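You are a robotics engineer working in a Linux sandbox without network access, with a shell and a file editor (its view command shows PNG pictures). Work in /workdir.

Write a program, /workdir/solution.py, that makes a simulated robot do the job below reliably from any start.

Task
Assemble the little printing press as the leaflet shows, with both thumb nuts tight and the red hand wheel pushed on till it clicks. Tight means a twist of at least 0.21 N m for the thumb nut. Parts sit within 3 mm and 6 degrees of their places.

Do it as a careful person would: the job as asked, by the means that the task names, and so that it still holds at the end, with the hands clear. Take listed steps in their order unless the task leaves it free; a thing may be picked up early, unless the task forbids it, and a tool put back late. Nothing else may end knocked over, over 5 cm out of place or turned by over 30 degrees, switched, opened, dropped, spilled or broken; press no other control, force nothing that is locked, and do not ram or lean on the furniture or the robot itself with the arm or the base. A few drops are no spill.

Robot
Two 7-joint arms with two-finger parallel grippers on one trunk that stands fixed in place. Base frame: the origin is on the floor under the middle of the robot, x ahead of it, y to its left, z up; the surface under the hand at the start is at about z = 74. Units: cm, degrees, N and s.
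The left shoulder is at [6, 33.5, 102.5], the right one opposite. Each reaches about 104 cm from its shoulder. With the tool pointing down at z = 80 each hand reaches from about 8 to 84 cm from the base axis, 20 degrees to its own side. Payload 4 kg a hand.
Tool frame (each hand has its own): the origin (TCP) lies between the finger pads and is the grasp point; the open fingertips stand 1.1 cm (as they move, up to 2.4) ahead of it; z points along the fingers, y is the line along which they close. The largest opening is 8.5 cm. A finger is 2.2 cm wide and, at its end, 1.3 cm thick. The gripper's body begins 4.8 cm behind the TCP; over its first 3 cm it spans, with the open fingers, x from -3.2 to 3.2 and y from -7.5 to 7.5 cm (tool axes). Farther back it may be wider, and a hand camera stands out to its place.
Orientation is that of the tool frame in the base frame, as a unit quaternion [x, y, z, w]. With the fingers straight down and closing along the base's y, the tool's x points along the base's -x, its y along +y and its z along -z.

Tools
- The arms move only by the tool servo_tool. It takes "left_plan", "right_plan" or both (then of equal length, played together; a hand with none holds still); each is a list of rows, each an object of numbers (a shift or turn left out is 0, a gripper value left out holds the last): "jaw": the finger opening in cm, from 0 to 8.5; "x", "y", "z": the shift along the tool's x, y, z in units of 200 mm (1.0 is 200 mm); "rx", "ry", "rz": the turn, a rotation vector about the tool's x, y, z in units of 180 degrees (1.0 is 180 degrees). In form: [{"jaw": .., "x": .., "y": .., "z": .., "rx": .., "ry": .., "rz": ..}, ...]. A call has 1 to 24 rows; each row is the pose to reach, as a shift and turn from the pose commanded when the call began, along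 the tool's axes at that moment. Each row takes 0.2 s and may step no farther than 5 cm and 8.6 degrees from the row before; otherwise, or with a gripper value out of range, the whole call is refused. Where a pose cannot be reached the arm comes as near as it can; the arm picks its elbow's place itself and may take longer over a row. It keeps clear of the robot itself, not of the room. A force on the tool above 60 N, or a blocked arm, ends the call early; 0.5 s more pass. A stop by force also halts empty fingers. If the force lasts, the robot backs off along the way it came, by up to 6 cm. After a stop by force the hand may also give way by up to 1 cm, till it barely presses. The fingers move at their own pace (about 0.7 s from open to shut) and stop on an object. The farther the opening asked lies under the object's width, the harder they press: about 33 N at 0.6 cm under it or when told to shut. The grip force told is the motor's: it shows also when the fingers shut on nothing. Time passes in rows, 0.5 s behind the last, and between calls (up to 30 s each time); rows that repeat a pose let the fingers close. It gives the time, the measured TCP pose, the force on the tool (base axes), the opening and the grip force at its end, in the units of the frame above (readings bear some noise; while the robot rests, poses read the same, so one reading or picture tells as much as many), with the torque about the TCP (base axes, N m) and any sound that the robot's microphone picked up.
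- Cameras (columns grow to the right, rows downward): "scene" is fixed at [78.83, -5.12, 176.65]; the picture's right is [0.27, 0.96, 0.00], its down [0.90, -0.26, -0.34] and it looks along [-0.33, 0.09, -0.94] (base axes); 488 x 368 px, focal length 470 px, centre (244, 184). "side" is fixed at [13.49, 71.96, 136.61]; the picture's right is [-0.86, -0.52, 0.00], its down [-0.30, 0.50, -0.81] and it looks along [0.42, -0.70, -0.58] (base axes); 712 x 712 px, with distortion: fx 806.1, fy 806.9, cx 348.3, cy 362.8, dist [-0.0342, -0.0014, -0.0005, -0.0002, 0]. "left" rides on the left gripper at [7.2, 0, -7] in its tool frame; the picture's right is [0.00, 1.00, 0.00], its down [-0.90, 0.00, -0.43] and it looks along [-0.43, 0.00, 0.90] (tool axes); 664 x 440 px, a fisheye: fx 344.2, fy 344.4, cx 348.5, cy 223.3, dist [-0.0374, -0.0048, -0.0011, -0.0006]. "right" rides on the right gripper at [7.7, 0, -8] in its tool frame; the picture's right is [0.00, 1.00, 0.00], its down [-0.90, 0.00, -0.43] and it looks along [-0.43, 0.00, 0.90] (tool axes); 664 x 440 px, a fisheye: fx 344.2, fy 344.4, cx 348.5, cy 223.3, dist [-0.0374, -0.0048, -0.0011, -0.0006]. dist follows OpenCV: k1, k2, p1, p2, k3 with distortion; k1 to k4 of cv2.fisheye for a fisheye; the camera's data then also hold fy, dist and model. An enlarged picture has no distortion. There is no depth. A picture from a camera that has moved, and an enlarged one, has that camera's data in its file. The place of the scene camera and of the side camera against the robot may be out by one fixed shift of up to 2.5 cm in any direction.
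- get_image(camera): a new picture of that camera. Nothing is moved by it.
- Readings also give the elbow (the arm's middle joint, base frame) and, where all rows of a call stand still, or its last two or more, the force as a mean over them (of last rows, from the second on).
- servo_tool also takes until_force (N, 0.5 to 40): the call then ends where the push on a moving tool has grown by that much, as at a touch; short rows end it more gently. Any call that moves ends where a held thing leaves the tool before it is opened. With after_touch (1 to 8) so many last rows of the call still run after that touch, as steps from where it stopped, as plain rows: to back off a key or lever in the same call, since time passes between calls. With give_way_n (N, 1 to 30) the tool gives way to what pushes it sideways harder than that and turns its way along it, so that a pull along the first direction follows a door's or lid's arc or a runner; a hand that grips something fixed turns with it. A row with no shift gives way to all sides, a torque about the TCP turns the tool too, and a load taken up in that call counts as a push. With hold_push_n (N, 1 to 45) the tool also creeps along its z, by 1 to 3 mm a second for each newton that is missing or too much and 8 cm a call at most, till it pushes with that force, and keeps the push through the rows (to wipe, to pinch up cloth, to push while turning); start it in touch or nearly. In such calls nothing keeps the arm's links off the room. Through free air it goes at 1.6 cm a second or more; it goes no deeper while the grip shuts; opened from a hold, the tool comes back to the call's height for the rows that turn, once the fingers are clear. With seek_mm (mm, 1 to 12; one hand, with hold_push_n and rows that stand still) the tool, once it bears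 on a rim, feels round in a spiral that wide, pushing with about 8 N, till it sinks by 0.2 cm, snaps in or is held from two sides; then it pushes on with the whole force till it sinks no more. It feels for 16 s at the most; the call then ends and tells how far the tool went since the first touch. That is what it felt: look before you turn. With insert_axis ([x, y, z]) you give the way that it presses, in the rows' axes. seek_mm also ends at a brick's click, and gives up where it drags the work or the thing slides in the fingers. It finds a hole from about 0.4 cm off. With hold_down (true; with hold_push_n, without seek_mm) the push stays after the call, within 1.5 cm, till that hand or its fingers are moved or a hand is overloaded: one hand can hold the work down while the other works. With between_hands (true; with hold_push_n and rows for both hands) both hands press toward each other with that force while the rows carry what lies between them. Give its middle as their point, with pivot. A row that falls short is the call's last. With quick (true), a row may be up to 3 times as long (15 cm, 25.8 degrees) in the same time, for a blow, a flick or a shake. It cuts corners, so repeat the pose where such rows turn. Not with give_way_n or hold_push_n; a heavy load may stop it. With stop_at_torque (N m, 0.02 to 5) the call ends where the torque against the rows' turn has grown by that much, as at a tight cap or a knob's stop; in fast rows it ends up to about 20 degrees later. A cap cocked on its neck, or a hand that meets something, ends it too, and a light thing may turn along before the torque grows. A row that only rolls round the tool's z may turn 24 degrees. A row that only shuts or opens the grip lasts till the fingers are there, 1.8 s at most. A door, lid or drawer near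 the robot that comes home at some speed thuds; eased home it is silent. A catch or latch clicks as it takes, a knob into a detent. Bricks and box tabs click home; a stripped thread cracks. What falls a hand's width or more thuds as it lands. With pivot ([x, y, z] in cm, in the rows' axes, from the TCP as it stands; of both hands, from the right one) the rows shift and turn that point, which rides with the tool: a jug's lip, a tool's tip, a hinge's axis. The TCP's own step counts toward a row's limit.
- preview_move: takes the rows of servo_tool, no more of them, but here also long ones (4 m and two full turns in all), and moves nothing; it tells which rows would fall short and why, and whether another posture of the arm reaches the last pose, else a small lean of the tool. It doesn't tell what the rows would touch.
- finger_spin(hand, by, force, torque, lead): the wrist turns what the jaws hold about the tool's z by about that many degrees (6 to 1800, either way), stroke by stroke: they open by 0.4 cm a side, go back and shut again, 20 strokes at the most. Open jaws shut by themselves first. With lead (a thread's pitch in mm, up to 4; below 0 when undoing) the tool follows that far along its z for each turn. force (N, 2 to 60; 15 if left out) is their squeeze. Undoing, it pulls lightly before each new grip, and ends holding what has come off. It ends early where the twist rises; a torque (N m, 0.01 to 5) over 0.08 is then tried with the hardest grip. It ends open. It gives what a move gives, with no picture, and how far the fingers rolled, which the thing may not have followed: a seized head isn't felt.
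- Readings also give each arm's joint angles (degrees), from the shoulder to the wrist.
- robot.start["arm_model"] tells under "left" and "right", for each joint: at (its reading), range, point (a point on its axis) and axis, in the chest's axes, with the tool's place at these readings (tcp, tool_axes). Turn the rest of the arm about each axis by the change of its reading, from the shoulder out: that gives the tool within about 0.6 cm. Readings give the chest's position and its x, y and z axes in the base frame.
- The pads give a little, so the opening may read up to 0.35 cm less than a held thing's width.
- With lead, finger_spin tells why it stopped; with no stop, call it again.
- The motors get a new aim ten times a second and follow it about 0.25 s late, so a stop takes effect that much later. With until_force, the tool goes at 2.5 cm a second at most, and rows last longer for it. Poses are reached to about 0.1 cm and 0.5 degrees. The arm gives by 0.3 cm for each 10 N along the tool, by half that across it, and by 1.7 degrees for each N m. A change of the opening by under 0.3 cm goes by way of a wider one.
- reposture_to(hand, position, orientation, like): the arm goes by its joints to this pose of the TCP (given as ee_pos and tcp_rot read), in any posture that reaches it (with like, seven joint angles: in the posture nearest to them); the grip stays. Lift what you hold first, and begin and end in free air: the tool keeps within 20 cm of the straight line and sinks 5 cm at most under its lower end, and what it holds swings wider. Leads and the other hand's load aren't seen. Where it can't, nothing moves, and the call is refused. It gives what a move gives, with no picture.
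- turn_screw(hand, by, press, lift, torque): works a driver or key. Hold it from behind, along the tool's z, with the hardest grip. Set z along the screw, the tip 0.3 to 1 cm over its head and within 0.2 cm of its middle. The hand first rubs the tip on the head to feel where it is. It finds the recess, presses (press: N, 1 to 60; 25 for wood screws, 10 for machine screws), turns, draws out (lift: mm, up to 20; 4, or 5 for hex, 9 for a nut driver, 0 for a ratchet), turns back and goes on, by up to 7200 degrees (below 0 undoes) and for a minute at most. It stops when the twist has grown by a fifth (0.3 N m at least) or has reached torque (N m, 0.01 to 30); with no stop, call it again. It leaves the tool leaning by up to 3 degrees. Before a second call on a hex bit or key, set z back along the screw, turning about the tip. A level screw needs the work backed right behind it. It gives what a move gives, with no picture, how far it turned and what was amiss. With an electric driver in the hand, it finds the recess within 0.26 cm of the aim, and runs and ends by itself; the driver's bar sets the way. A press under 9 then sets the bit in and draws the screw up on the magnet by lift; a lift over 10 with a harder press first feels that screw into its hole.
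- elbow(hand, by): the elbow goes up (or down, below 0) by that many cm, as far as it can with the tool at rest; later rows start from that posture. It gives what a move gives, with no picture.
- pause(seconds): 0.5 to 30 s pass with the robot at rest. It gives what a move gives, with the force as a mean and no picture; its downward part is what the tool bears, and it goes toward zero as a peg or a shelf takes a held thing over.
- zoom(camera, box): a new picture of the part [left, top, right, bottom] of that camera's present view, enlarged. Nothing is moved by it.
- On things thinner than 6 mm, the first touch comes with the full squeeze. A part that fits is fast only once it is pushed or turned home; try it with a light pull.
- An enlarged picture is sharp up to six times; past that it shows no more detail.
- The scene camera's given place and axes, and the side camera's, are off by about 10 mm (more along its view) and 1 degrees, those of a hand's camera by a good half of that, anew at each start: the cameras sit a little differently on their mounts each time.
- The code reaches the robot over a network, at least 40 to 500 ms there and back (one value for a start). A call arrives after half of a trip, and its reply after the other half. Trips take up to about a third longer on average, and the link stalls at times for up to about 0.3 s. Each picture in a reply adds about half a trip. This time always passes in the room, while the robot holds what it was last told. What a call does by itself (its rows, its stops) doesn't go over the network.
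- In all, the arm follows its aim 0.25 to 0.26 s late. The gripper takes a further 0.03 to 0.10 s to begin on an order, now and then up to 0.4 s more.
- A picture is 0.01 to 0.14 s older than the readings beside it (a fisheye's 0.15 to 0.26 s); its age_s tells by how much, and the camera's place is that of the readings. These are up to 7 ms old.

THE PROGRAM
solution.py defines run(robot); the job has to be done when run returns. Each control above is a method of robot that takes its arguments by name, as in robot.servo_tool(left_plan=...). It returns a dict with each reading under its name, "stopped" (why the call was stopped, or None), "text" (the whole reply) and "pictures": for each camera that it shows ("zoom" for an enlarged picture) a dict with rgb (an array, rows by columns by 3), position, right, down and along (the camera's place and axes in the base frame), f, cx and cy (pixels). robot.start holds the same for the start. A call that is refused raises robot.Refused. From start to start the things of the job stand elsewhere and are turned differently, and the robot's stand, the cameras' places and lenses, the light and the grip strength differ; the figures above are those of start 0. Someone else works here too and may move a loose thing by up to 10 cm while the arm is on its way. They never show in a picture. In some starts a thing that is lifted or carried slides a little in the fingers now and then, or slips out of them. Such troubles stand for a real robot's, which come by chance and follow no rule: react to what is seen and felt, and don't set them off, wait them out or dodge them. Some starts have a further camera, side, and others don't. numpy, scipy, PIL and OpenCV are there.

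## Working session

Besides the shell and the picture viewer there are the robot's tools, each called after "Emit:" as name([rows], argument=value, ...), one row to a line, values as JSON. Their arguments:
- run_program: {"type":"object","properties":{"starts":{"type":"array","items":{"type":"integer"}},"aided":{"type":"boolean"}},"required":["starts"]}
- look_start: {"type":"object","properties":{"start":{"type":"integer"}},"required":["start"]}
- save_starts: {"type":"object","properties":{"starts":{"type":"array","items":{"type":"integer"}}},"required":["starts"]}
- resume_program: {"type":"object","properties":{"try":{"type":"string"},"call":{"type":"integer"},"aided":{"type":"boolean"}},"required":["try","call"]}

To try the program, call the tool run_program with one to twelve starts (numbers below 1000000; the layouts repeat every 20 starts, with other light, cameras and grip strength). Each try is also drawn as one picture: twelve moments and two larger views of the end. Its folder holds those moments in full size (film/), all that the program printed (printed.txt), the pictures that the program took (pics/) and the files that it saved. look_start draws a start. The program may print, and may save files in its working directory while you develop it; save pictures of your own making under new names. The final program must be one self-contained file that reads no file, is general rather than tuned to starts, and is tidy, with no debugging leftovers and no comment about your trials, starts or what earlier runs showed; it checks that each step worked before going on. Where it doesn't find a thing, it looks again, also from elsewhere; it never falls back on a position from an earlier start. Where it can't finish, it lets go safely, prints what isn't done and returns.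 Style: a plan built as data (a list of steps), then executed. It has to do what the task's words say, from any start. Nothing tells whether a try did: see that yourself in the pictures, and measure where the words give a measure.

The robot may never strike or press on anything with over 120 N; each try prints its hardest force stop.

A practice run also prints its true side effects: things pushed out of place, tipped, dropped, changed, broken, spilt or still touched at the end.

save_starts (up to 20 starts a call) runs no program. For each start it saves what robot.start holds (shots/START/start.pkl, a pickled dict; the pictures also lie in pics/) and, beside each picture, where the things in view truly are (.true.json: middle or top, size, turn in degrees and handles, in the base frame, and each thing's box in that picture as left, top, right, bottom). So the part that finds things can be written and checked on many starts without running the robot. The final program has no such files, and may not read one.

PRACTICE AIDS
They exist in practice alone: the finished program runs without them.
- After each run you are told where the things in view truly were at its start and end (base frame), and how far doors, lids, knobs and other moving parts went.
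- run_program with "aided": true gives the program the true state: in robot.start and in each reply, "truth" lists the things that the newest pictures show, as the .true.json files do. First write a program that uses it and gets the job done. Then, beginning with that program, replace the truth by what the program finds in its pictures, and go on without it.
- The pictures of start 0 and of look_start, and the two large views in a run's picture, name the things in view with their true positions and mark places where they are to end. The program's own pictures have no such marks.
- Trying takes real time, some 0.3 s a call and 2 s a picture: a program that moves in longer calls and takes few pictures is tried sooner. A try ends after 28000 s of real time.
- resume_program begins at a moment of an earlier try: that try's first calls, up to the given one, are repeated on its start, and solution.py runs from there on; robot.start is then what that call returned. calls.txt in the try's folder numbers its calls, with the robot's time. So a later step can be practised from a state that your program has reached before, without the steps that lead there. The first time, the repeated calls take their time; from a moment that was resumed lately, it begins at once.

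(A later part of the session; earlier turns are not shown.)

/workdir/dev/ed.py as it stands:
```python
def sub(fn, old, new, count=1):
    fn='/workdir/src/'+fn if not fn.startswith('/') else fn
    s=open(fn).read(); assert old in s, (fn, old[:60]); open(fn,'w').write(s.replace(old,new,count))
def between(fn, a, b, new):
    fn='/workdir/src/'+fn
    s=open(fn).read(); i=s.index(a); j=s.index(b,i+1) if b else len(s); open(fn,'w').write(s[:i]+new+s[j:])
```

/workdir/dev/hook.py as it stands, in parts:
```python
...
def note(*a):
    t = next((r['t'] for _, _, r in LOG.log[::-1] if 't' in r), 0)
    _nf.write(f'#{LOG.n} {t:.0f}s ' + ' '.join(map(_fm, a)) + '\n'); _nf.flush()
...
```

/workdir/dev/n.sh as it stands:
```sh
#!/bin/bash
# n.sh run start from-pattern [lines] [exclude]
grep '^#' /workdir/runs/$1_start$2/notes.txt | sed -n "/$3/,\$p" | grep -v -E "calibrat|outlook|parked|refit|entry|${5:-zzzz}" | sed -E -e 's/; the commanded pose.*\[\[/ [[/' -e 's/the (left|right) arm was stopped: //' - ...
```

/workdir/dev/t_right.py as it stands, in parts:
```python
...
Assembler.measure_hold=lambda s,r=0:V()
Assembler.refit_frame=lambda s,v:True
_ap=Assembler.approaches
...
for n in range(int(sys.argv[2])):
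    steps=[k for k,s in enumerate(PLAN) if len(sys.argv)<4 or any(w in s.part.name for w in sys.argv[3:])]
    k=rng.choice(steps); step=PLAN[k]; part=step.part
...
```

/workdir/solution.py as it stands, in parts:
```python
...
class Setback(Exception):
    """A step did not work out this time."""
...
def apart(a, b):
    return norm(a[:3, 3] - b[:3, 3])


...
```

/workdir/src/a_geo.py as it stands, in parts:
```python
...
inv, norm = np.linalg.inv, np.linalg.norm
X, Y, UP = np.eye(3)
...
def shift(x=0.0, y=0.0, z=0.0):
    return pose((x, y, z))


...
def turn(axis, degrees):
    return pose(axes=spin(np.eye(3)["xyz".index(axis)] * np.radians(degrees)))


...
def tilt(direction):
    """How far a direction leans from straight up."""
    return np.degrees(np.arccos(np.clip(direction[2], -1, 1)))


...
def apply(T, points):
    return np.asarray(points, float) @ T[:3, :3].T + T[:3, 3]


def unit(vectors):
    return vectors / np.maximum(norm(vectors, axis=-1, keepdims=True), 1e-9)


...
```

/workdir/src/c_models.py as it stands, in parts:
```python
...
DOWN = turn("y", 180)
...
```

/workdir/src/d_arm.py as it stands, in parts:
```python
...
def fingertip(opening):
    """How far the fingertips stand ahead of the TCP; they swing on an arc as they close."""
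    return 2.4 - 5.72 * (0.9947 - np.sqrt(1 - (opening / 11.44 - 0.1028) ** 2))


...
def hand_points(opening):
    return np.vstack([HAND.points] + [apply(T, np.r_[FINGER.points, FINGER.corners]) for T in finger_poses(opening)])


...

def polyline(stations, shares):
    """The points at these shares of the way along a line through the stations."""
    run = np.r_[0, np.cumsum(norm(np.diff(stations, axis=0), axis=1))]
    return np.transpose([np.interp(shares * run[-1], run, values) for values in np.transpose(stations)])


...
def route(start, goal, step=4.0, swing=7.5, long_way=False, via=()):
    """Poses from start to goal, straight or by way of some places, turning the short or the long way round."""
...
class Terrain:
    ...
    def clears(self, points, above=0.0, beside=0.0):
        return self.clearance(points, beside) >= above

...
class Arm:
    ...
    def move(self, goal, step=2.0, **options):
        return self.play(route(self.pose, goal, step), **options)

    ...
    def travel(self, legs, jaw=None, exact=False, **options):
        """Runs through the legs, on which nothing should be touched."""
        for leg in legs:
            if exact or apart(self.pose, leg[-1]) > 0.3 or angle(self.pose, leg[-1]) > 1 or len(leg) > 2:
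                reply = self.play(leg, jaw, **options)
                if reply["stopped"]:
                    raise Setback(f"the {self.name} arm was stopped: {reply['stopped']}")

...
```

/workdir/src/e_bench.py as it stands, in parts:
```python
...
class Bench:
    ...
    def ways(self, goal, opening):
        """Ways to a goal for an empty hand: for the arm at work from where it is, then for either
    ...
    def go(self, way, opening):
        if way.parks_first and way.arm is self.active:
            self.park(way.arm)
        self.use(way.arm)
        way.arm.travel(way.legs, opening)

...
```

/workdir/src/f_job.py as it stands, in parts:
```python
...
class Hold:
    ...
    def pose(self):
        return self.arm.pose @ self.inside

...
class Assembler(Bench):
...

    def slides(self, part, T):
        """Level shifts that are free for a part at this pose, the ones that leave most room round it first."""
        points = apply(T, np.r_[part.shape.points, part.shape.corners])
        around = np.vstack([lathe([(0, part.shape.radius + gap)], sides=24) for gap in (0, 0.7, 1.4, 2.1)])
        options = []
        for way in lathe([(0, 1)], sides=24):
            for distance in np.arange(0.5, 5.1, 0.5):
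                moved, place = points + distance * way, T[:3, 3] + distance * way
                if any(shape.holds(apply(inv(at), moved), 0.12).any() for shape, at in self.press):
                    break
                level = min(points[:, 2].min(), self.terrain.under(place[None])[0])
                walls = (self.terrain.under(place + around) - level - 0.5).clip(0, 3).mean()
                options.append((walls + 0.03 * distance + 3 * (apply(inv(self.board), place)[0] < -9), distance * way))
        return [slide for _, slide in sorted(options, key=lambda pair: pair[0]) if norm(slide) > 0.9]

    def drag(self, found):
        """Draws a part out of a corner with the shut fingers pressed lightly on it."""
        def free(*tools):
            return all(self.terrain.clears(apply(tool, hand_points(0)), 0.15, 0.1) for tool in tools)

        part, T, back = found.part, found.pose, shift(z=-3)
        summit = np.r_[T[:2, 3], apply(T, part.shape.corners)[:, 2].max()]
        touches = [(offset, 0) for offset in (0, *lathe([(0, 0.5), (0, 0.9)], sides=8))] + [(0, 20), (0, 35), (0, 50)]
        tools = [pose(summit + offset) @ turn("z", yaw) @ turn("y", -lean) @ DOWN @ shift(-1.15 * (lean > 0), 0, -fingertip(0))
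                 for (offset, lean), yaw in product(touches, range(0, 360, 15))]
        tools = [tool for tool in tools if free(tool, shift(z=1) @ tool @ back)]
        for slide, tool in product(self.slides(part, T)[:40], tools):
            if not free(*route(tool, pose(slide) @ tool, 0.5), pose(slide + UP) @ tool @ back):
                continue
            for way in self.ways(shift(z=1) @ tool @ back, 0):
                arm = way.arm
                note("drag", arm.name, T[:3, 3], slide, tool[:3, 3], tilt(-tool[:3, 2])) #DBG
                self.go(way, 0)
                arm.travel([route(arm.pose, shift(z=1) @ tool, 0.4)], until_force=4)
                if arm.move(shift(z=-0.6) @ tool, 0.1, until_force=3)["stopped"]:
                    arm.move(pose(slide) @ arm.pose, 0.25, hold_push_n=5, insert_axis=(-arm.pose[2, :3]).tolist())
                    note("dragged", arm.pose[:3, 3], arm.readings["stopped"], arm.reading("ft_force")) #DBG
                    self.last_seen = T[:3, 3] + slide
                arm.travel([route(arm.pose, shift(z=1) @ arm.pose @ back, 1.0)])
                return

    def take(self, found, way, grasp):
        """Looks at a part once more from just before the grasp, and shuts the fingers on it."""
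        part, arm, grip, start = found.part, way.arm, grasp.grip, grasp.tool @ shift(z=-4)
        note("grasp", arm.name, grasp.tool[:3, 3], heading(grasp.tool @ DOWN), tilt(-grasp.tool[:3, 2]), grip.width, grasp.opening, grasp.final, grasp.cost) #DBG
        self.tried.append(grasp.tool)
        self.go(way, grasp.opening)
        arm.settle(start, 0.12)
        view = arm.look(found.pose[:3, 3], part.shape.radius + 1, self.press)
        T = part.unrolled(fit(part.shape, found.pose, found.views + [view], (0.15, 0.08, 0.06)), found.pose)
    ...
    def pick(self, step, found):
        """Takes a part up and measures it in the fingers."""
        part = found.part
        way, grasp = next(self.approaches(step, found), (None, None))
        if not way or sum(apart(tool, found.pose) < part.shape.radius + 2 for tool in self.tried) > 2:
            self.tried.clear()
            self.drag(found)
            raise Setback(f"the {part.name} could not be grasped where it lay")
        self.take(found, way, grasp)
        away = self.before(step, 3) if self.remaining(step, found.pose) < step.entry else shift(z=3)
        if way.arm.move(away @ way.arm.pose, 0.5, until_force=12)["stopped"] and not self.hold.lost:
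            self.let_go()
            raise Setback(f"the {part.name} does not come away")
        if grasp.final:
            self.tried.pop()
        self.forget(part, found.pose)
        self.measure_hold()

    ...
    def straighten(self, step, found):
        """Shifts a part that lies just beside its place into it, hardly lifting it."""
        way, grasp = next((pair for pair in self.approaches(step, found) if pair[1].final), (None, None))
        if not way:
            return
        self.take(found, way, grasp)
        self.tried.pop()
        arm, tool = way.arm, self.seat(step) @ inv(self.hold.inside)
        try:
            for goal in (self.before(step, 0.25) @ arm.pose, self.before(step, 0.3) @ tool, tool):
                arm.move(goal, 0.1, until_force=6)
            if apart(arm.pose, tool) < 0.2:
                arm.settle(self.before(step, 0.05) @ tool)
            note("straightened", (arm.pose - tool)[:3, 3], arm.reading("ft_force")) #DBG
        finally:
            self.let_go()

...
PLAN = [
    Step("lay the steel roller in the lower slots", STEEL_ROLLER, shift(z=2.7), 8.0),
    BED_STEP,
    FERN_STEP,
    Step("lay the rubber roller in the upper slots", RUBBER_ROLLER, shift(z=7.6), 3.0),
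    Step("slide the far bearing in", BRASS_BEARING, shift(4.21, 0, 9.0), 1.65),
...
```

```bash
cd /workdir; cat > /tmp/e6.py <<'EOF'
exec(open('/workdir/dev/ed.py').read())
between('f_job.py','    def drag(self','    def take(self','''    def nudge(self, found):
        """Pushes a part out of a corner with a fingertip."""
        def free(opening, tools):
            return all(self.terrain.clears(apply(tool, hand_points(opening)), 0.1, 0.05) for tool in tools)

        corners, back = apply(found.pose, found.part.shape.corners), shift(z=2)
        for slide in self.slides(found.part, found.pose):
            for opening, tool in pushing_poses(corners, unit(slide)):
                if not free(opening, [tool, *route(tool, pose(slide) @ tool, 0.5), back @ tool]):
                    continue
                for way in self.ways(back @ tool, opening):
                    arm = way.arm
                    note("nudge", arm.name, found.pose[:3, 3], slide, opening, tool[:3, 3], tilt(-tool[:3, 2])) #DBG
                    self.go(way, opening)
                    if not arm.move(tool, 0.2, until_force=4)["stopped"]:
                        arm.move(pose(slide) @ tool, 0.2, until_force=5)
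                    self.last_seen = (found.pose + arm.pose - tool)[:3, 3]
                    arm.travel([route(arm.pose, back @ arm.pose, 1.0)])
                    return

''')
sub('f_job.py','self.drag(found)','self.nudge(found)')
sub('f_job.py','''        return [slide for _, slide in sorted(options, key=lambda pair: pair[0]) if norm(slide) > 0.9]''',
'''        best = {}
        for _, slide in sorted(options, key=lambda pair: pair[0]):
            if norm(slide) > 0.9:
                best.setdefault(tuple(unit(slide).round(2)), slide)
        return best.values()''')
sub('d_arm.py','''def polyline(''','''def pushing_poses(corners, way):
    """Openings and poses of the tool that put a fingertip just behind a body, to push it along the way."""
    aside = np.cross(UP, way)
    for lean, opening, yaw in product((0, 25, 50), (0, 8.5), range(0, 360, 15)):
        axes = turn("z", yaw) @ turn("y", lean) @ DOWN
        tip = apply(axes, hand_points(opening)[hand_points(opening)[:, 1] > 0.5 * opening - 2])
        tip = tip[tip[:, 2] < tip[:, 2].min() + 0.5]
        front = tip[tip @ way > (tip @ way).max() - 0.3].mean(0)
        yield opening, pose(((corners @ way).min() - (tip @ way).max() - 0.15) * way + (corners.mean(0) - front) @ aside * aside
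                            + (corners[:, 2].max() - tip[:, 2].max()) * UP) @ axes


def polyline(''')
sub('/workdir/dev/t_right.py',"Assembler.refit_frame=lambda s,v:True","Assembler.refit_frame=lambda s,*v:True")
sub('/workdir/dev/t_right.py',"steps=[k for k,s in enumerate(PLAN) if","steps=[k for k,s in enumerate(PLAN[:10]) if")
EOF
python /tmp/e6.py; (PRESS=1 timeout 560 python dev/t_right.py 1 60 bearing nut fern > /tmp/o1.txt 2>&1 &) ; PRESS=1 timeout 560 python dev/t_right.py 2 60 bearing nut fern > /tmp/o2.txt 2>&1; cat /tmp/o1.txt /tmp/o2.txt | wc -l; cat /tmp/o1.txt /tmp/o2.txt | grep -E "drag|FAIL|LOOP|Error|line" | cut -c1-250
```

```text
106
42 FAIL the bearing could not be grasped where it lay bearing [-0. -0. -1.] [1.9 2.6 6. ] frame [36.  1.] |  9s
```

```bash
cd /workdir; cat > /tmp/e7.py <<'EOF'
exec(open('/workdir/dev/ed.py').read())
between('f_job.py','    def slides(self','    def take(self','')
between('d_arm.py','def pushing_poses','def polyline(','')
sub('f_job.py','''        if not way or sum(apart(tool, found.pose) < part.shape.radius + 2 for tool in self.tried) > 2:
            self.tried.clear()
            self.nudge(found)
            raise Setback(f"the {part.name} could not be grasped where it lay")''','''        if not way:
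            raise Setback(f"the {part.name} cannot be grasped where it lies")''')
EOF
python /tmp/e7.py; CAP=4500 dev/build.sh; python - <<'EOF'
import ast,builtins
src=open('/workdir/solution.py').read(); t=ast.parse(src)
names={n.id for n in ast.walk(t) if isinstance(n,ast.Name) and isinstance(n.ctx,ast.Load)}
defs={n.id for n in ast.walk(t) if isinstance(n,ast.Name) and not isinstance(n.ctx,ast.Load)}|{n.name for n in ast.walk(t) if isinstance(n,(ast.FunctionDef,ast.ClassDef))}|{a.arg for n in ast.walk(t) if isinstance(n,ast.arguments) for a in n.args+n.kwonlyargs+[x for x in (n.vararg,n.kwarg) if x]}|{(a.asname or a.name) for n in ast.walk(t) if isinstance(n,(ast.Import,ast.ImportFrom)) for a in n.names}|{n.name for n in ast.walk(t) if isinstance(n,ast.ExceptHandler)}
print(names-defs-set(dir(builtins)))
EOF
timeout 200 python dev/t_right.py 3 6 | cut -c1-200
```

```text
set()
0 ok thumb nut [0. 0. 1.] [-0.8 -1.4 11.7] frame [39. 10.] | lF lean0 c0 2s
1 ok top plate [0. 1. 0.] [ 11.1 -31.9   2.9] frame [37. -0.] | rr lean30 c72; laid [  8. -28.] t0; rF lean0 c0 2s
2 ok bearing [1. 0. 0.] [  6.1 -13.7   1. ] frame [41. -8.] | rn lean0 c64; laid [ 10. -18.] t0; rF lean0 c1 3s
3 ok hand wheel [-0.7  0.   0.7] [  8.4 -14.1   1.9] frame [46. -5.] | rF lean45 c4 1s
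4 ok bearing [0. 0. 1.] [-9.7 16.8  0.8] frame [39.  4.] | lF lean0 c1 1s
5 ok top plate [0. 1. 0.] [ 7.8 -9.   2.9] frame [44. 13.] | lr lean30 c72; laid [ 12. -20.] t0; lF lean0 c0 3s
```

Emit:
run_program(starts=[212,213,214,215,216,217,218,219,220,221,222,223], aided=false)

```text
start 212: the program ran to its end; ended at 1262 s after 612 calls; force stops 0; side effects: none; picture: runs/020_start212/film.png
truly, at the start (base frame, cm): steel roller middle [43.2, 22.0, 76.6], turned -90.0 degrees; rubber roller middle [42.0, -12.0, 76.8], turned -90.0 degrees; press bed middle [54.8, 31.4, 75.1], turned -90.0 degrees; fern printing block middle [33.7, 20.6, 75.3], turned 25.0 degrees; brass bearing middle [63.9, 24.0, 75.4], turned 135.0 degrees; brass bearing middle [50.9, -9.6, 75.4], turned -110.0 degrees; top plate middle [57.6, -24.1, 75.1], turned 155.0 degrees; thumb nut middle [58.0, 14.7, 75.4], turned 49.0 degrees; thumb nut middle [43.1, -34.8, 75.2], turned 150.0 degrees; red hand wheel middle [39.6, -20.0, 77.9], turned -90.0 degrees; hand press frame middle [45.2, 5.0, 80.8], turned -90.0 degrees; beige project board middle [49.2, 5.0, 75.4], turned -90.0 degrees; printing press leaflet middle [76.4, -0.1, 87.3], turned -91.0 degrees
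truly, at the end (base frame, cm): steel roller middle [45.1, 5.0, 77.3], turned -90.0 degrees; rubber roller middle [44.1, 5.0, 82.2], turned -90.0 degrees; press bed middle [45.1, 5.0, 79.3], turned -90.0 degrees; fern printing block middle [45.1, -0.5, 80.1], turned -91.0 degrees; brass bearing middle [49.4, 5.0, 83.6], turned 90.0 degrees; brass bearing middle [41.0, 5.0, 83.6], turned -90.0 degrees; top plate middle [45.2, 5.0, 84.9], turned 90.0 degrees; thumb nut middle [41.0, 3.0, 86.3], turned -34.0 degrees; thumb nut middle [49.4, 7.0, 86.3], turned 102.0 degrees; red hand wheel middle [38.0, 5.0, 82.2], turned -90.0 degrees
The press is assembled.
calls 611 real 1890 cpu 138
peak MB 343

start 213: the program ran to its end; ended at 1364 s after 662 calls; force stops 0; side effects: none; picture: runs/020_start213/film.png
truly, at the start (base frame, cm): steel roller middle [38.2, 12.0, 76.6], turned -90.0 degrees; rubber roller middle [37.0, -22.0, 76.8], turned -90.0 degrees; press bed middle [46.2, 26.6, 75.1], turned -56.0 degrees; fern printing block middle [56.8, -0.7, 75.3], turned -6.0 degrees; brass bearing middle [56.6, 5.3, 75.4], turned 150.0 degrees; brass bearing middle [51.5, -34.1, 75.4], turned -20.0 degrees; top plate middle [55.3, -11.3, 75.1], turned -165.0 degrees; thumb nut middle [50.0, 5.7, 75.4], turned -10.0 degrees; thumb nut middle [54.5, -28.4, 75.4], turned -77.0 degrees; red hand wheel middle [34.6, -29.9, 77.9], turned -90.0 degrees; hand press frame middle [40.2, -5.0, 80.8], turned -90.0 degrees; beige project board middle [44.2, -5.0, 75.4], turned -90.0 degrees; printing press leaflet middle [71.6, -3.2, 87.3], turned -90.0 degrees
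truly, at the end (base frame, cm): steel roller middle [40.2, -4.9, 77.3], turned -90.0 degrees; rubber roller middle [39.1, -4.9, 82.2], turned -90.0 degrees; press bed middle [40.2, -5.0, 79.3], turned -90.0 degrees; fern printing block middle [40.3, -10.5, 80.1], turned -90.0 degrees; brass bearing middle [44.4, -4.9, 83.6], turned 90.0 degrees; brass bearing middle [36.0, -4.9, 83.6], turned -90.0 degrees; top plate middle [40.1, -5.0, 84.9], turned -90.0 degrees; thumb nut middle [44.4, -2.9, 86.3], turned -44.0 degrees; thumb nut middle [36.0, -6.9, 86.3], turned -105.0 degrees; red hand wheel middle [33.0, -4.9, 82.2], turned -90.0 degrees
set the fern block in the bed: the fern block has moved
set the fern block in the bed: the fern block does not sit in its place
The press is assembled.
calls 661 real 2158 cpu 188
peak MB 373

start 214: the program ran to its end; ended at 1469 s after 757 calls; force stops 0; side effects: none; picture: runs/020_start214/film.png
truly, at the start (base frame, cm): steel roller middle [48.2, 17.0, 76.6], turned -90.0 degrees; rubber roller middle [47.0, -17.0, 76.8], turned -90.0 degrees; press bed middle [46.0, 39.0, 75.1], turned 59.0 degrees; fern printing block middle [57.1, 23.0, 75.3], turned -84.0 degrees; brass bearing middle [57.0, 34.7, 75.4], turned 36.0 degrees; brass bearing middle [56.4, -25.4, 75.4], turned -105.0 degrees; top plate middle [64.3, -12.3, 75.1], turned -152.0 degrees; thumb nut middle [59.5, 4.1, 75.4], turned -62.0 degrees; thumb nut middle [46.0, -40.0, 75.1], turned -16.0 degrees; red hand wheel middle [44.6, -24.9, 77.9], turned -90.0 degrees; hand press frame middle [50.2, 0.0, 80.8], turned -90.0 degrees; beige project board middle [54.2, 0.0, 75.4], turned -90.0 degrees
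truly, at the end (base frame, cm): steel roller middle [50.2, 0.0, 77.3], turned -90.0 degrees; rubber roller middle [49.1, 0.0, 82.2], turned -90.0 degrees; press bed middle [50.2, 0.2, 79.3], turned -90.0 degrees; fern printing block middle [50.2, -5.5, 80.1], turned -91.0 degrees; brass bearing middle [54.4, 0.0, 83.6], turned 90.0 degrees; brass bearing middle [46.0, 0.0, 83.6], turned -90.0 degrees; top plate middle [50.1, 0.0, 84.9], turned -90.0 degrees; thumb nut middle [46.0, -2.0, 86.3], turned -95.0 degrees; thumb nut middle [54.4, 2.0, 86.3], turned -44.0 degrees; red hand wheel middle [43.0, 0.0, 82.2], turned -90.0 degrees
slide the far bearing in: the left arm was stopped: stopped in row 7 (left hand): the held thing left the tool; the commanded pose is now the measured one
slide the near bearing in: the fingers did not close on the bearing
The press is assembled.
calls 756 real 2190 cpu 226
peak MB 342

start 215: the program ran to its end; ended at 1380 s after 651 calls; force stops 0; side effects: none; picture: runs/020_start215/film.png
truly, at the start (base frame, cm): steel roller middle [43.2, 17.0, 76.6], turned -90.0 degrees; rubber roller middle [42.0, -17.0, 76.8], turned -90.0 degrees; press bed middle [59.7, 27.7, 75.1], turned -17.0 degrees; fern printing block middle [53.2, 36.6, 75.3], turned 79.0 degrees; brass bearing middle [57.5, 9.4, 75.4], turned -28.0 degrees; brass bearing middle [47.7, -21.8, 75.4], turned -170.0 degrees; top plate middle [62.7, -28.3, 75.1], turned 14.0 degrees; thumb nut middle [41.1, 36.9, 75.4], turned 0.0 degrees; thumb nut middle [34.7, -6.4, 75.4], turned -71.0 degrees; red hand wheel middle [39.6, -24.9, 77.9], turned -90.0 degrees; hand press frame middle [45.2, 0.0, 80.8], turned -90.0 degrees; beige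 project board middle [49.2, 0.0, 75.4], turned -90.0 degrees; printing press leaflet middle [76.2, 0.0, 87.3], turned -90.0 degrees
truly, at the end (base frame, cm): steel roller middle [45.2, 0.0, 77.3], turned -90.0 degrees; rubber roller middle [44.0, 0.0, 82.2], turned -90.0 degrees; press bed middle [45.2, 0.2, 79.3], turned -90.0 degrees; fern printing block middle [45.2, -5.4, 80.1], turned -91.0 degrees; brass bearing middle [49.4, 0.0, 83.6], turned -90.0 degrees; brass bearing middle [41.1, 0.0, 83.6], turned -90.0 degrees; top plate middle [45.3, 0.0, 84.9], turned 90.0 degrees; thumb nut middle [49.4, 2.0, 86.3], turned -12.0 degrees; thumb nut middle [41.0, -2.0, 86.3], turned -107.0 degrees; red hand wheel middle [38.0, 0.0, 82.2], turned -90.0 degrees
lay the bed on the steel roller: the left arm was stopped: stopped in row 6 (left hand): the force on the tool changed by as much as was asked; the commanded pose now lies on the row's line, as far along as the tool got
set the top plate on the studs: the top plate has slipped out of the fingers
set the top plate on the studs: the right arm was stopped: stopped in row 1 (right hand): the held thing left the tool; the commanded pose is now the measured one
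The press is assembled.
calls 650 real 2026 cpu 155
peak MB 340

start 216: the program ran to its end; ended at 2879 s after 1203 calls; force stops 0; side effects: none; picture: runs/020_start216/film.png
truly, at the start (base frame, cm): steel roller middle [43.2, 32.0, 76.6], turned -90.0 degrees; rubber roller middle [42.0, -2.0, 76.8], turned -90.0 degrees; press bed middle [59.3, 10.8, 75.1], turned 80.0 degrees; fern printing block middle [53.7, 51.5, 75.3], turned -104.0 degrees; brass bearing middle [55.0, 23.2, 75.4], turned 94.0 degrees; brass bearing middle [43.2, -21.4, 75.4], turned -115.0 degrees; top plate middle [54.4, -12.9, 75.1], turned -70.0 degrees; thumb nut middle [32.2, 30.7, 75.1], turned -102.0 degrees; thumb nut middle [33.3, -14.1, 75.4], turned -61.0 degrees; red hand wheel middle [39.6, -10.0, 77.9], turned -90.0 degrees; hand press frame middle [45.2, 15.0, 80.8], turned -90.0 degrees; beige project board middle [49.2, 15.0, 75.4], turned -90.0 degrees
truly, at the end (base frame, cm): steel roller middle [44.9, 14.0, 77.3], turned -90.0 degrees; rubber roller middle [43.8, 14.0, 82.2], turned -90.0 degrees; press bed middle [44.8, 13.9, 79.3], turned -90.0 degrees; fern printing block middle [44.7, 8.3, 80.1], turned -90.0 degrees; brass bearing middle [49.1, 14.0, 83.6], turned 90.0 degrees; brass bearing middle [40.7, 14.0, 83.6], turned -90.0 degrees; top plate middle [44.8, 13.9, 84.9], turned -90.0 degrees; thumb nut middle [40.7, 12.0, 86.3], turned -128.0 degrees; thumb nut middle [49.1, 16.0, 86.3], turned -137.0 degrees; red hand wheel middle [37.7, 13.9, 82.2], turned -90.0 degrees; red t-shirt middle [46.2, -60.0, 74.2]
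lay the bed on the steel roller: the press bed caught on its way in
lay the bed on the steel roller: the press bed cannot be seated as it is held
lay the bed on the steel roller: the press frame had to be looked for
set the fern block in the bed: the fern block does not sit in its place
set the fern block in the bed: the fern block does not sit in its place
set the fern block in the bed: the fern block does not sit in its place
set the fern block in the bed: the fern block caught on its way in
set the fern block in the bed: the fern block caught on its way in
set the fern block in the bed: the fern block does not sit in its place
set the fern block in the bed: the fern block caught on its way in
set the fern block in the bed: the fern block caught on its way in
set the fern block in the bed: the fern block caught on its way in
set the fern block in the bed: the fern block does not sit in its place
set the fern block in the bed: the fern block has moved
set the fern block in the bed: the fern block does not sit in its place
set the fern block in the bed: the fern block does not sit in its place
The press is assembled.
calls 1202 real 4222 cpu 383
peak MB 376

start 217: the program ran to its end; ended at 1299 s after 663 calls; force stops 0; side effects: none; picture: runs/020_start217/film.png
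truly, at the start (base frame, cm): steel roller middle [43.2, 12.0, 76.6], turned -90.0 degrees; rubber roller middle [42.0, -22.0, 76.8], turned -90.0 degrees; press bed middle [57.6, 28.2, 75.1], turned 75.0 degrees; fern printing block middle [42.6, 26.0, 75.3], turned -112.0 degrees; brass bearing middle [47.9, 40.9, 74.8], turned -144.0 degrees; brass bearing middle [33.9, -28.8, 75.4], turned -110.0 degrees; top plate middle [54.7, -41.4, 75.1], turned 66.0 degrees; thumb nut middle [34.7, 10.7, 75.4], turned 171.0 degrees; thumb nut middle [35.8, -14.5, 75.4], turned -165.0 degrees; red hand wheel middle [39.6, -30.0, 77.9], turned -90.0 degrees; hand press frame middle [45.2, -5.0, 80.8], turned -90.0 degrees; beige project board middle [49.2, -5.0, 75.4], turned -90.0 degrees; printing press leaflet middle [76.2, -5.0, 87.3], turned -90.0 degrees
truly, at the end (base frame, cm): steel roller middle [45.1, -5.0, 77.3], turned -90.0 degrees; rubber roller middle [44.1, -5.0, 82.2], turned -90.0 degrees; press bed middle [45.1, -4.9, 79.3], turned -90.0 degrees; fern printing block middle [45.1, -10.5, 80.1], turned -90.0 degrees; brass bearing middle [49.4, -5.0, 83.6], turned -90.0 degrees; brass bearing middle [41.0, -5.0, 83.6], turned -90.0 degrees; top plate middle [45.1, -5.0, 84.9], turned 90.0 degrees; thumb nut middle [49.4, -3.0, 86.3], turned 141.0 degrees; thumb nut middle [41.0, -7.0, 86.3], turned 169.0 degrees; red hand wheel middle [38.0, -5.0, 82.2], turned -90.0 degrees
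slide the near bearing in: the right arm was stopped: stopped in row 6 (right hand): the force on the tool changed by as much as was asked; the commanded pose now lies on the row's line, as far along as the tool got
slide the near bearing in: the right arm was stopped: stopped in row 3 (right hand): the force on the tool changed by as much as was asked; the commanded pose now lies on the row's line, as far along as the tool got
The press is assembled.
calls 662 real 1994 cpu 152
peak MB 341

start 218: the program ran to its end; ended at 627 s after 319 calls; force stops 0; side effects: none; picture: runs/020_start218/film.png
truly, at the start (base frame, cm): steel roller middle [48.2, 17.0, 76.6], turned -90.0 degrees; rubber roller middle [47.0, -17.0, 76.8], turned -90.0 degrees; press bed middle [67.6, 28.4, 75.1], turned -180.0 degrees; fern printing block middle [58.1, 16.9, 75.3], turned -133.0 degrees; brass bearing middle [43.2, 36.4, 75.4], turned 35.0 degrees; brass bearing middle [42.2, -33.7, 75.4], turned -160.0 degrees; top plate middle [60.2, -22.4, 75.1], turned -95.0 degrees; thumb nut middle [42.2, 22.5, 75.4], turned -17.0 degrees; thumb nut middle [60.9, -33.3, 75.4], turned -14.0 degrees; red hand wheel middle [44.6, -25.0, 77.9], turned -90.0 degrees; hand press frame middle [50.2, 0.0, 80.8], turned -90.0 degrees; beige project board middle [54.2, 0.0, 75.4], turned -90.0 degrees; printing press leaflet middle [81.2, 0.0, 87.3], turned -90.0 degrees
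truly, at the end (base frame, cm): steel roller middle [50.2, 0.0, 77.3], turned -90.0 degrees; rubber roller middle [47.0, -17.1, 76.8], turned -90.0 degrees; press bed middle [50.2, -0.2, 79.3], turned -90.0 degrees; fern printing block middle [50.1, -5.9, 80.1], turned -90.0 degrees; brass bearing middle [43.2, 36.4, 75.4], turned 35.0 degrees; brass bearing middle [42.2, -33.7, 75.4], turned -160.0 degrees; top plate middle [60.2, -22.4, 75.1], turned -95.0 degrees; thumb nut middle [42.2, 22.5, 75.4], turned -17.0 degrees; thumb nut middle [60.9, -33.3, 75.4], turned -14.0 degrees; red hand wheel middle [44.6, -25.0, 77.9], turned -90.0 degrees
set the fern block in the bed: the fern block does not sit in its place
Giving up: the fern block is not to be seen
Not done: set the fern block in the bed; lay the rubber roller in the upper slots; slide the far bearing in; slide the near bearing in; set the top plate on the studs; screw the far thumb nut tight; screw the near thumb nut tight; push the hand wheel on; see that the bed has stayed in its place; see that the fern block has stayed in the bed
calls 318 real 1039 cpu 139
peak MB 373

start 219: the program ran to its end; ended at 1271 s after 618 calls; force stops 0; side effects: none; picture: runs/020_start219/film.png
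truly, at the start (base frame, cm): steel roller middle [33.2, 12.0, 76.6], turned -90.0 degrees; rubber roller middle [32.0, -22.0, 76.8], turned -90.0 degrees; press bed middle [49.9, 14.9, 75.1], turned 98.0 degrees; fern printing block middle [28.0, 27.3, 75.3], turned 147.0 degrees; brass bearing middle [27.3, 20.7, 75.4], turned -112.0 degrees; brass bearing middle [53.5, -12.1, 75.4], turned -166.0 degrees; top plate middle [47.6, -22.2, 75.1], turned 102.0 degrees; thumb nut middle [38.5, 33.8, 75.4], turned 17.0 degrees; thumb nut middle [36.7, -40.4, 75.4], turned 165.0 degrees; red hand wheel middle [29.6, -30.0, 77.9], turned -90.0 degrees; hand press frame middle [35.2, -5.0, 80.8], turned -90.0 degrees; beige project board middle [39.2, -5.0, 75.4], turned -90.0 degrees; printing press leaflet middle [66.2, -5.0, 87.3], turned -90.0 degrees
truly, at the end (base frame, cm): steel roller middle [35.2, -5.0, 77.3], turned -90.0 degrees; rubber roller middle [33.9, -5.0, 82.2], turned -90.0 degrees; press bed middle [35.2, -4.9, 79.3], turned -90.0 degrees; fern printing block middle [35.2, -10.6, 80.1], turned -90.0 degrees; brass bearing middle [39.4, -5.0, 83.6], turned -90.0 degrees; brass bearing middle [31.0, -5.0, 83.6], turned -90.0 degrees; top plate middle [35.2, -5.0, 84.9], turned 90.0 degrees; thumb nut middle [31.0, -7.0, 86.3], turned -13.0 degrees; thumb nut middle [39.4, -3.0, 86.3], turned 135.0 degrees; red hand wheel middle [27.9, -5.0, 82.2], turned -90.0 degrees
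The press is assembled.
calls 617 real 1973 cpu 137
peak MB 338

start 220: the program ran to its end; ended at 1659 s after 696 calls; force stops 0; side effects: none; picture: runs/020_start220/film.png
truly, at the start (base frame, cm): steel roller middle [48.2, 17.0, 76.6], turned -90.0 degrees; rubber roller middle [47.0, -17.0, 76.8], turned -90.0 degrees; press bed middle [57.0, 37.6, 75.1], turned 83.0 degrees; fern printing block middle [40.9, 5.7, 75.3], turned 87.0 degrees; brass bearing middle [62.7, -2.6, 75.4], turned -170.0 degrees; brass bearing middle [66.6, -5.7, 75.4], turned 23.0 degrees; top plate middle [63.7, -26.9, 75.1], turned 0.0 degrees; thumb nut middle [71.4, 29.0, 74.9], turned -129.0 degrees; thumb nut middle [45.0, -39.8, 74.9], turned -16.0 degrees; red hand wheel middle [44.6, -25.0, 77.9], turned -90.0 degrees; hand press frame middle [50.2, 0.0, 80.8], turned -90.0 degrees; beige project board middle [54.2, 0.0, 75.4], turned -90.0 degrees; printing press leaflet middle [81.2, 0.0, 87.3], turned -90.0 degrees
truly, at the end (base frame, cm): steel roller middle [50.1, 0.0, 77.3], turned -90.0 degrees; rubber roller middle [49.1, 0.0, 82.2], turned -90.0 degrees; press bed middle [50.1, 0.0, 79.3], turned -91.0 degrees; fern printing block middle [50.1, -5.6, 80.1], turned -90.0 degrees; brass bearing middle [54.4, 0.0, 83.6], turned -90.0 degrees; brass bearing middle [46.0, 0.1, 83.6], turned 90.0 degrees; top plate middle [50.1, 0.0, 84.9], turned -90.0 degrees; thumb nut middle [46.0, -2.0, 86.3], turned -154.0 degrees; thumb nut middle [54.4, 2.0, 86.3], turned -49.0 degrees; red hand wheel middle [43.0, 0.0, 82.2], turned -90.0 degrees
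set the top plate on the studs: the right arm was stopped: stopped in row 5 (right hand): the held thing left the tool; the commanded pose is now the measured one
set the top plate on the studs: the right arm was stopped: stopped in row 9 (right hand): the held thing left the tool; the commanded pose is now the measured one
set the top plate on the studs: the top plate has slipped out of the fingers
The press is assembled.
calls 695 real 2279 cpu 194
peak MB 339

start 221: the program ran to its end; ended at 742 s after 474 calls; force stops 0; side effects: none; picture: runs/020_start221/film.png
truly, at the start (base frame, cm): steel roller middle [38.2, 7.0, 76.6], turned -90.0 degrees; rubber roller middle [37.0, -27.0, 76.8], turned -90.0 degrees; press bed middle [40.7, 30.2, 75.1], turned 98.0 degrees; fern printing block middle [53.1, 8.5, 75.3], turned -7.0 degrees; brass bearing middle [40.7, 12.7, 75.4], turned -61.0 degrees; brass bearing middle [51.4, -12.2, 75.4], turned -42.0 degrees; top plate middle [46.0, -34.6, 75.1], turned 84.0 degrees; thumb nut middle [56.0, 0.6, 75.4], turned -32.0 degrees; thumb nut middle [51.0, -20.5, 75.4], turned -10.0 degrees; red hand wheel middle [34.6, -34.9, 77.9], turned -90.0 degrees; printing press leaflet middle [71.6, -7.9, 87.3], turned -91.0 degrees; hand press frame middle [40.2, -10.0, 80.8], turned -90.0 degrees; beige project board middle [44.2, -10.0, 75.4], turned -90.0 degrees
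truly, at the end (base frame, cm): steel roller middle [41.7, -10.5, 77.3], turned -97.0 degrees; rubber roller middle [40.4, -10.4, 82.2], turned -97.0 degrees; press bed middle [41.6, -10.5, 79.3], turned -97.0 degrees; fern printing block middle [41.0, -16.1, 80.1], turned -97.0 degrees; brass bearing middle [40.7, 12.7, 75.4], turned -61.0 degrees; brass bearing middle [54.3, -9.9, 75.4], turned -90.0 degrees; top plate middle [46.0, -34.6, 75.1], turned 84.0 degrees; thumb nut middle [56.0, 0.6, 75.4], turned -32.0 degrees; thumb nut middle [51.0, -20.5, 75.4], turned -10.0 degrees; red hand wheel middle [34.6, -35.0, 77.9], turned -90.0 degrees
de the far bearing in: the right arm was stopped: stopped in row 5 (right hand): the force on the tool changed by as much as was asked; the commanded pose now lies on the row's line, as far along as the tool got
slide the far bearing in: the right arm was stopped: stopped in row 5 (right hand): the force on the tool changed by as much as was asked; the commanded pose now lies on the row's line, as far along as the tool got
slide the far bearing in: the right arm was stopped: stopped in row 5 (right hand): the force on the tool changed by as much as was asked; the commanded pose now lies on the row's line, as far along as the tool got
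slide the far bearing in: the right arm was stopped: stopped in row 5 (right hand): the force on the tool changed by as much as was asked; the commanded pose now lies on the row's line, as far along as the tool got
slide the far bearing in: the right arm was stopped: stopped in row 5 (right hand): the force on the tool changed by as much as was asked; the commanded pose now lies on the row's line, as far along as the tool got
slide the far bearing in: the right arm was stopped: stopped in row 5 (right hand): the force on the tool changed by as much as was asked; the commanded pose now lies on the row's line, as far along as the tool got
slide the far bearing in: the right arm was stopped: stopped in row 5 (right hand): the force on the tool changed by as much as was asked; the commanded pose now lies on the row's line, as far along as the tool got
slide the far bearing in: the right arm was stopped: stopped in row 5 (right hand): the force on the tool changed by as much as was asked; the commanded pose now lies on the row's line, as far along as the tool got
slide the far bearing in: the right arm was stopped: stopped in row 5 (right hand): the force on the tool changed by as much as was asked; the commanded pose now lies on the row's line, as far along as the tool got
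slide the far bearing in: the right arm was stopped: stopped in row 5 (right hand): the force on the tool changed by as much as was asked; the commanded pose now lies on the row's line, as far along as the tool got
Giving up: it did not work in several tries
Not done: slide the far bearing in; slide the near bearing in; set the top plate on the studs; screw the far thumb nut tight; screw the near thumb nut tight; push the hand wheel on; see that the bed has stayed in its place; see that the fern block has stayed in the bed
calls 473 real 1228 cpu 99
peak MB 336

start 222: the program ran to its end; ended at 1402 s after 698 calls; force stops 0; side effects: none; picture: runs/020_start222/film.png
truly, at the start (base frame, cm): steel roller middle [38.2, 17.0, 76.6], turned -90.0 degrees; rubber roller middle [37.0, -17.0, 76.8], turned -90.0 degrees; press bed middle [58.0, 33.1, 75.1], turned -52.0 degrees; fern printing block middle [50.4, 6.7, 75.3], turned -57.0 degrees; brass bearing middle [58.8, 0.6, 75.4], turned -62.0 degrees; brass bearing middle [30.2, -26.0, 75.4], turned 31.0 degrees; top plate middle [53.8, -28.9, 75.1], turned 102.0 degrees; thumb nut middle [36.5, 34.4, 75.4], turned 16.0 degrees; thumb nut middle [43.6, -36.3, 75.4], turned -158.0 degrees; red hand wheel middle [34.6, -24.9, 77.9], turned -90.0 degrees; hand press frame middle [40.2, 0.0, 80.8], turned -90.0 degrees; beige project board middle [44.2, 0.0, 75.4], turned -90.0 degrees; printing press leaflet middle [71.5, -1.2, 87.3], turned -90.0 degrees
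truly, at the end (base frame, cm): steel roller middle [40.2, 0.0, 77.3], turned -90.0 degrees; rubber roller middle [39.1, 0.0, 82.2], turned -90.0 degrees; press bed middle [40.3, 0.0, 79.3], turned -90.0 degrees; fern printing block middle [40.2, -5.6, 80.1], turned -90.0 degrees; brass bearing middle [44.4, 0.1, 83.6], turned -90.0 degrees; brass bearing middle [36.0, 0.1, 83.6], turned 90.0 degrees; top plate middle [40.2, 0.0, 84.9], turned 90.0 degrees; thumb nut middle [36.0, -2.0, 86.3], turned -29.0 degrees; thumb nut middle [44.4, 2.0, 86.3], turned 158.0 degrees; red hand wheel middle [33.0, 0.0, 82.2], turned -90.0 degrees
set the fern block in the bed: the left arm was stopped: stopped in row 4 (left hand): the force on the tool changed by as much as was asked; the commanded pose now lies on the row's line, as far along as the tool got
slide the near bearing in: the fingers did not close on the bearing
The press is assembled.
calls 697 real 2131 cpu 140
peak MB 339

start 223: the program ran to its end; ended at 1421 s after 612 calls; force stops 0; side effects: none; picture: runs/020_start223/film.png
truly, at the start (base frame, cm): steel roller middle [43.2, 22.0, 76.6], turned -90.0 degrees; rubber roller middle [42.0, -12.0, 76.8], turned -90.0 degrees; press bed middle [60.2, 29.0, 75.1], turned -90.0 degrees; fern printing block middle [53.0, 31.9, 75.3], turned 150.0 degrees; brass bearing middle [57.4, 8.2, 75.4], turned -163.0 degrees; brass bearing middle [56.1, 3.2, 75.4], turned -117.0 degrees; top plate middle [49.2, -26.2, 75.1], turned 145.0 degrees; thumb nut middle [56.2, 42.3, 75.4], turned -171.0 degrees; thumb nut middle [52.9, -15.0, 75.4], turned -8.0 degrees; red hand wheel middle [39.6, -19.9, 77.9], turned -90.0 degrees;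 hand press frame middle [45.2, 5.0, 80.8], turned -90.0 degrees; beige project board middle [49.2, 5.0, 75.4], turned -90.0 degrees; printing press leaflet middle [76.2, 5.0, 87.3], turned -90.0 degrees
truly, at the end (base frame, cm): steel roller middle [45.2, 5.0, 77.3], turned -90.0 degrees; rubber roller middle [44.1, 5.0, 82.2], turned -90.0 degrees; press bed middle [45.2, 5.1, 79.3], turned -90.0 degrees; fern printing block middle [45.2, -0.5, 80.1], turned -90.0 degrees; brass bearing middle [41.0, 5.0, 83.6], turned -90.0 degrees; brass bearing middle [49.4, 5.0, 83.6], turned -90.0 degrees; top plate middle [45.1, 5.0, 84.9], turned 90.0 degrees; thumb nut middle [49.4, 7.0, 86.3], turned 167.0 degrees; thumb nut middle [41.0, 3.0, 86.3], turned -57.0 degrees; red hand wheel middle [38.0, 5.0, 82.2], turned -90.0 degrees
screw the far thumb nut tight: the left arm was stopped: stopped in row 9 (left hand): the held thing left the tool; the commanded pose is now the measured one
The press is assembled.
calls 611 real 2100 cpu 142
peak MB 339
```

```bash
cd /workdir; dev/n.sh 020 218 "STEP lay the bed" 45 "grasps"; echo; dev/n.sh 020 221 "STEP slide the far" 26 grasps
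```

```text
#96 173s STEP lay the bed on the steel roller
#108 196s examined press bed [67.44 28.74 75.97] [67.62 28.36 75.21] -89.64 0.22 0.8 left
#108 196s grasp left [61.82 28.32 77.15] -179.64 0.22 5.6 7 True 2.02
#112 203s again [0 0.02 0.04] 0.91
#115 209s shut [-0.07 0.01 0] 5.58 [-0.4 -0.3 0.5]
#118 212s in hand [5.84 -0.04 2.03] moved [-0.02 -0.04 0.06] [0.04 -0.5 -0.27] 0.91 5.58
#123 224s in hand [5.83 -0.04 2.03] moved [-0.01 -0 0] [0.08 -0.08 0.01] 0.89 5.58
#130 233s fed 4 0.03 [-0 -0.05 0.03] [0.5 -0.2 0.8] None
#134 237s centred [0.06 0.05 0.05] [0.3 0.6 -0.1]
#144 247s confirm press bed [0.07 0.04 -0.02] 0.13 0.86
#144 247s STEP set the fern block in the bed
#156 270s examined fern block [58.44 17.04 75.97] [58.09 16.89 75.34] -42.61 2.19 0.75 left
#156 270s grasp left [58.18 16.89 77.65] -42.61 2.19 4 5.4 True 1.18
#160 280s again [0.02 -0.02 0.02] 0.85
#163 286s shut [-0.05 -0.04 0.01] 3.99 [0.1 -0.1 -0.8]
#166 290s in hand [-0.02 -0.01 2.32] moved [-0.06 -0.01 0.03] [-0.29 0.47 -0.2] 0.9 3.99
#171 303s in hand [-0.18 -0.03 2.54] moved [-0.16 -0.03 0.23] [0.15 -2.36 -0.11] 0.84 3.99
#177 312s fed 4 0.12 [0.07 0.01 0.12] [-0.3 0.7 0.7] None
#178 314s fed 8 0.11 [0.03 -0.1 0.11] [0.6 0.9 8.2] None
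#179 331s t: 330.8
#179 331s fed 0 -0.33 [0 -0 -0.33] [1.1 2.3 7.5] None
#183 334s centred [-0.05 -0.04 0.02] [0 0.7 6.6]
#193 344s confirm fern block [-0.14 -0.33 -0.02] 0.66 0.77
#201 355s frame found 1.5 [0 0.03 0] 0.07 0.78
#201 355s SETBACK the fern block does not sit in its place [[48.33 9.36 93.49]]
#212 374s examined fern block [50.38 -5.91 79.86] [50.22 -6.26 81.38] 0.31 20.91 0.54 right
#220 392s examined fern block [50.22 -6.26 81.38] [50.2 -5.6 80.92] -89.37 5.7 0.59 right
#228 408s examined fern block [50.2 -5.6 80.92] [50.05 -6.72 81.41] 0.49 12.2 0.53 right
#232 428s   change [50.34 -1.86 80.72] 1117
#232 428s   change [58.14 17.04 75.47] 685
#240 437s examined fern block [50.34 -1.86 80.72] [50.07 -4.57 79.05] 91.1 88.12 0.57 right
#248 465s examined fern block [50.07 -4.57 79.05] [50.24 -5.67 80.56] -20.71 174.47 0.59 right
#256 482s examined fern block [50.24 -5.67 80.56] [50.14 -6.11 80.53] 0.12 9.43 0.54 right
#266 506s examined fern block [58.14 17.04 75.47] [54.96 17.23 76.77] 74.68 90.26 0.27 left
#274 524s examined fern block [53.34 33.54 75.97] [53.65 35.48 77.36] -31.14 102.59 0.26 left

#271 430s STEP slide the far bearing in
#284 454s examined bearing [51.16 -12.44 75.94] [51.42 -12.17 75.42] 48.61 1.38 0.8 right
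#284 454s grasp right [51.37 -12.21 78.01] 138.61 1.38 2.1 3.5 True 1.12
#289 464s again [0 -0 -0] 0.81
#292 469s shut [-0.05 -0.04 -0.01] 2.08 [-0.4 -0.4 0.3]
#295 472s in hand [-0 -0 2.6] moved [-0.05 -0 0.01] [0.07 0.56 0.46] 0.84 2.08
#298 477s SETBACK stopped in row 5 (right hand): the force on the tool changed by as much as was asked [[44.4 -9.98 89.36]]
#301 482s SETBACK stopped in row 5 (right hand): the force on the tool changed by as much as was asked [[44.43 -10.01 89.36]]
#306 495s laid [54.3 -10.03 75.42] 0.33 [0.02 -0.01 -0.01] 0.36
#317 504s examined bearing [54.3 -10.03 75.42] [54.31 -10.05 75.39] -179.51 1.84 0.78 right
#317 504s grasp right [54.38 -10.1 77.97] 90.49 1.84 2.1 3.5 True 1.15
#321 510s again [0.01 -0 0.02] 0.84
#324 515s shut [0.08 -0.06 0.02] 2.06 [0.3 -0.2 0.2]
#327 518s in hand [-0.11 0 2.57] moved [-0.03 0 0] [0.4 2.29 0.55] 0.84 2.06
#330 523s SETBACK stopped in row 5 (right hand): the force on the tool changed by as much as was asked [[44.49 -10.05 89.33]]
#333 527s SETBACK stopped in row 5 (right hand): the force on the tool changed by as much as was asked [[44.46 -10.15 89.34]]
#338 541s laid [52.31 -10 75.44] 0.33 [0.06 0.02 0.01] 2.36
#349 549s examined bearing [52.31 -10 75.44] [52.36 -10.02 75.44] -179.6 0.98 0.78 right
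#349 549s grasp right [52.4 -10 78.02] 90.4 0.98 2.1 3.5 True 3.58
#353 557s again [-0.01 -0.01 -0.03] 0.83
#356 562s shut [-0.02 0.07 0] 2.09 [-0.9 -0.1 0.3]
#359 564s in hand [-0.04 -0.01 2.58] moved [-0.07 -0.01 0] [0.53 1.95 0.01] 0.83 2.09
#362 569s SETBACK stopped in row 5 (right hand): the force on the tool changed by as much as was asked [[44.5 -10.01 89.34]]
#365 574s SETBACK stopped in row 5 (right hand): the force on the tool changed by as much as was asked [[44.39 -10.1 89.35]]
#370 588s laid [52.23 -10 75.42] 0.32 [-0.02 0.01 -0.01] 2.51
#381 597s examined bearing [52.23 -10 75.42] [52.25 -10.02 75.4] 179.64 0.53 0.8 right
```

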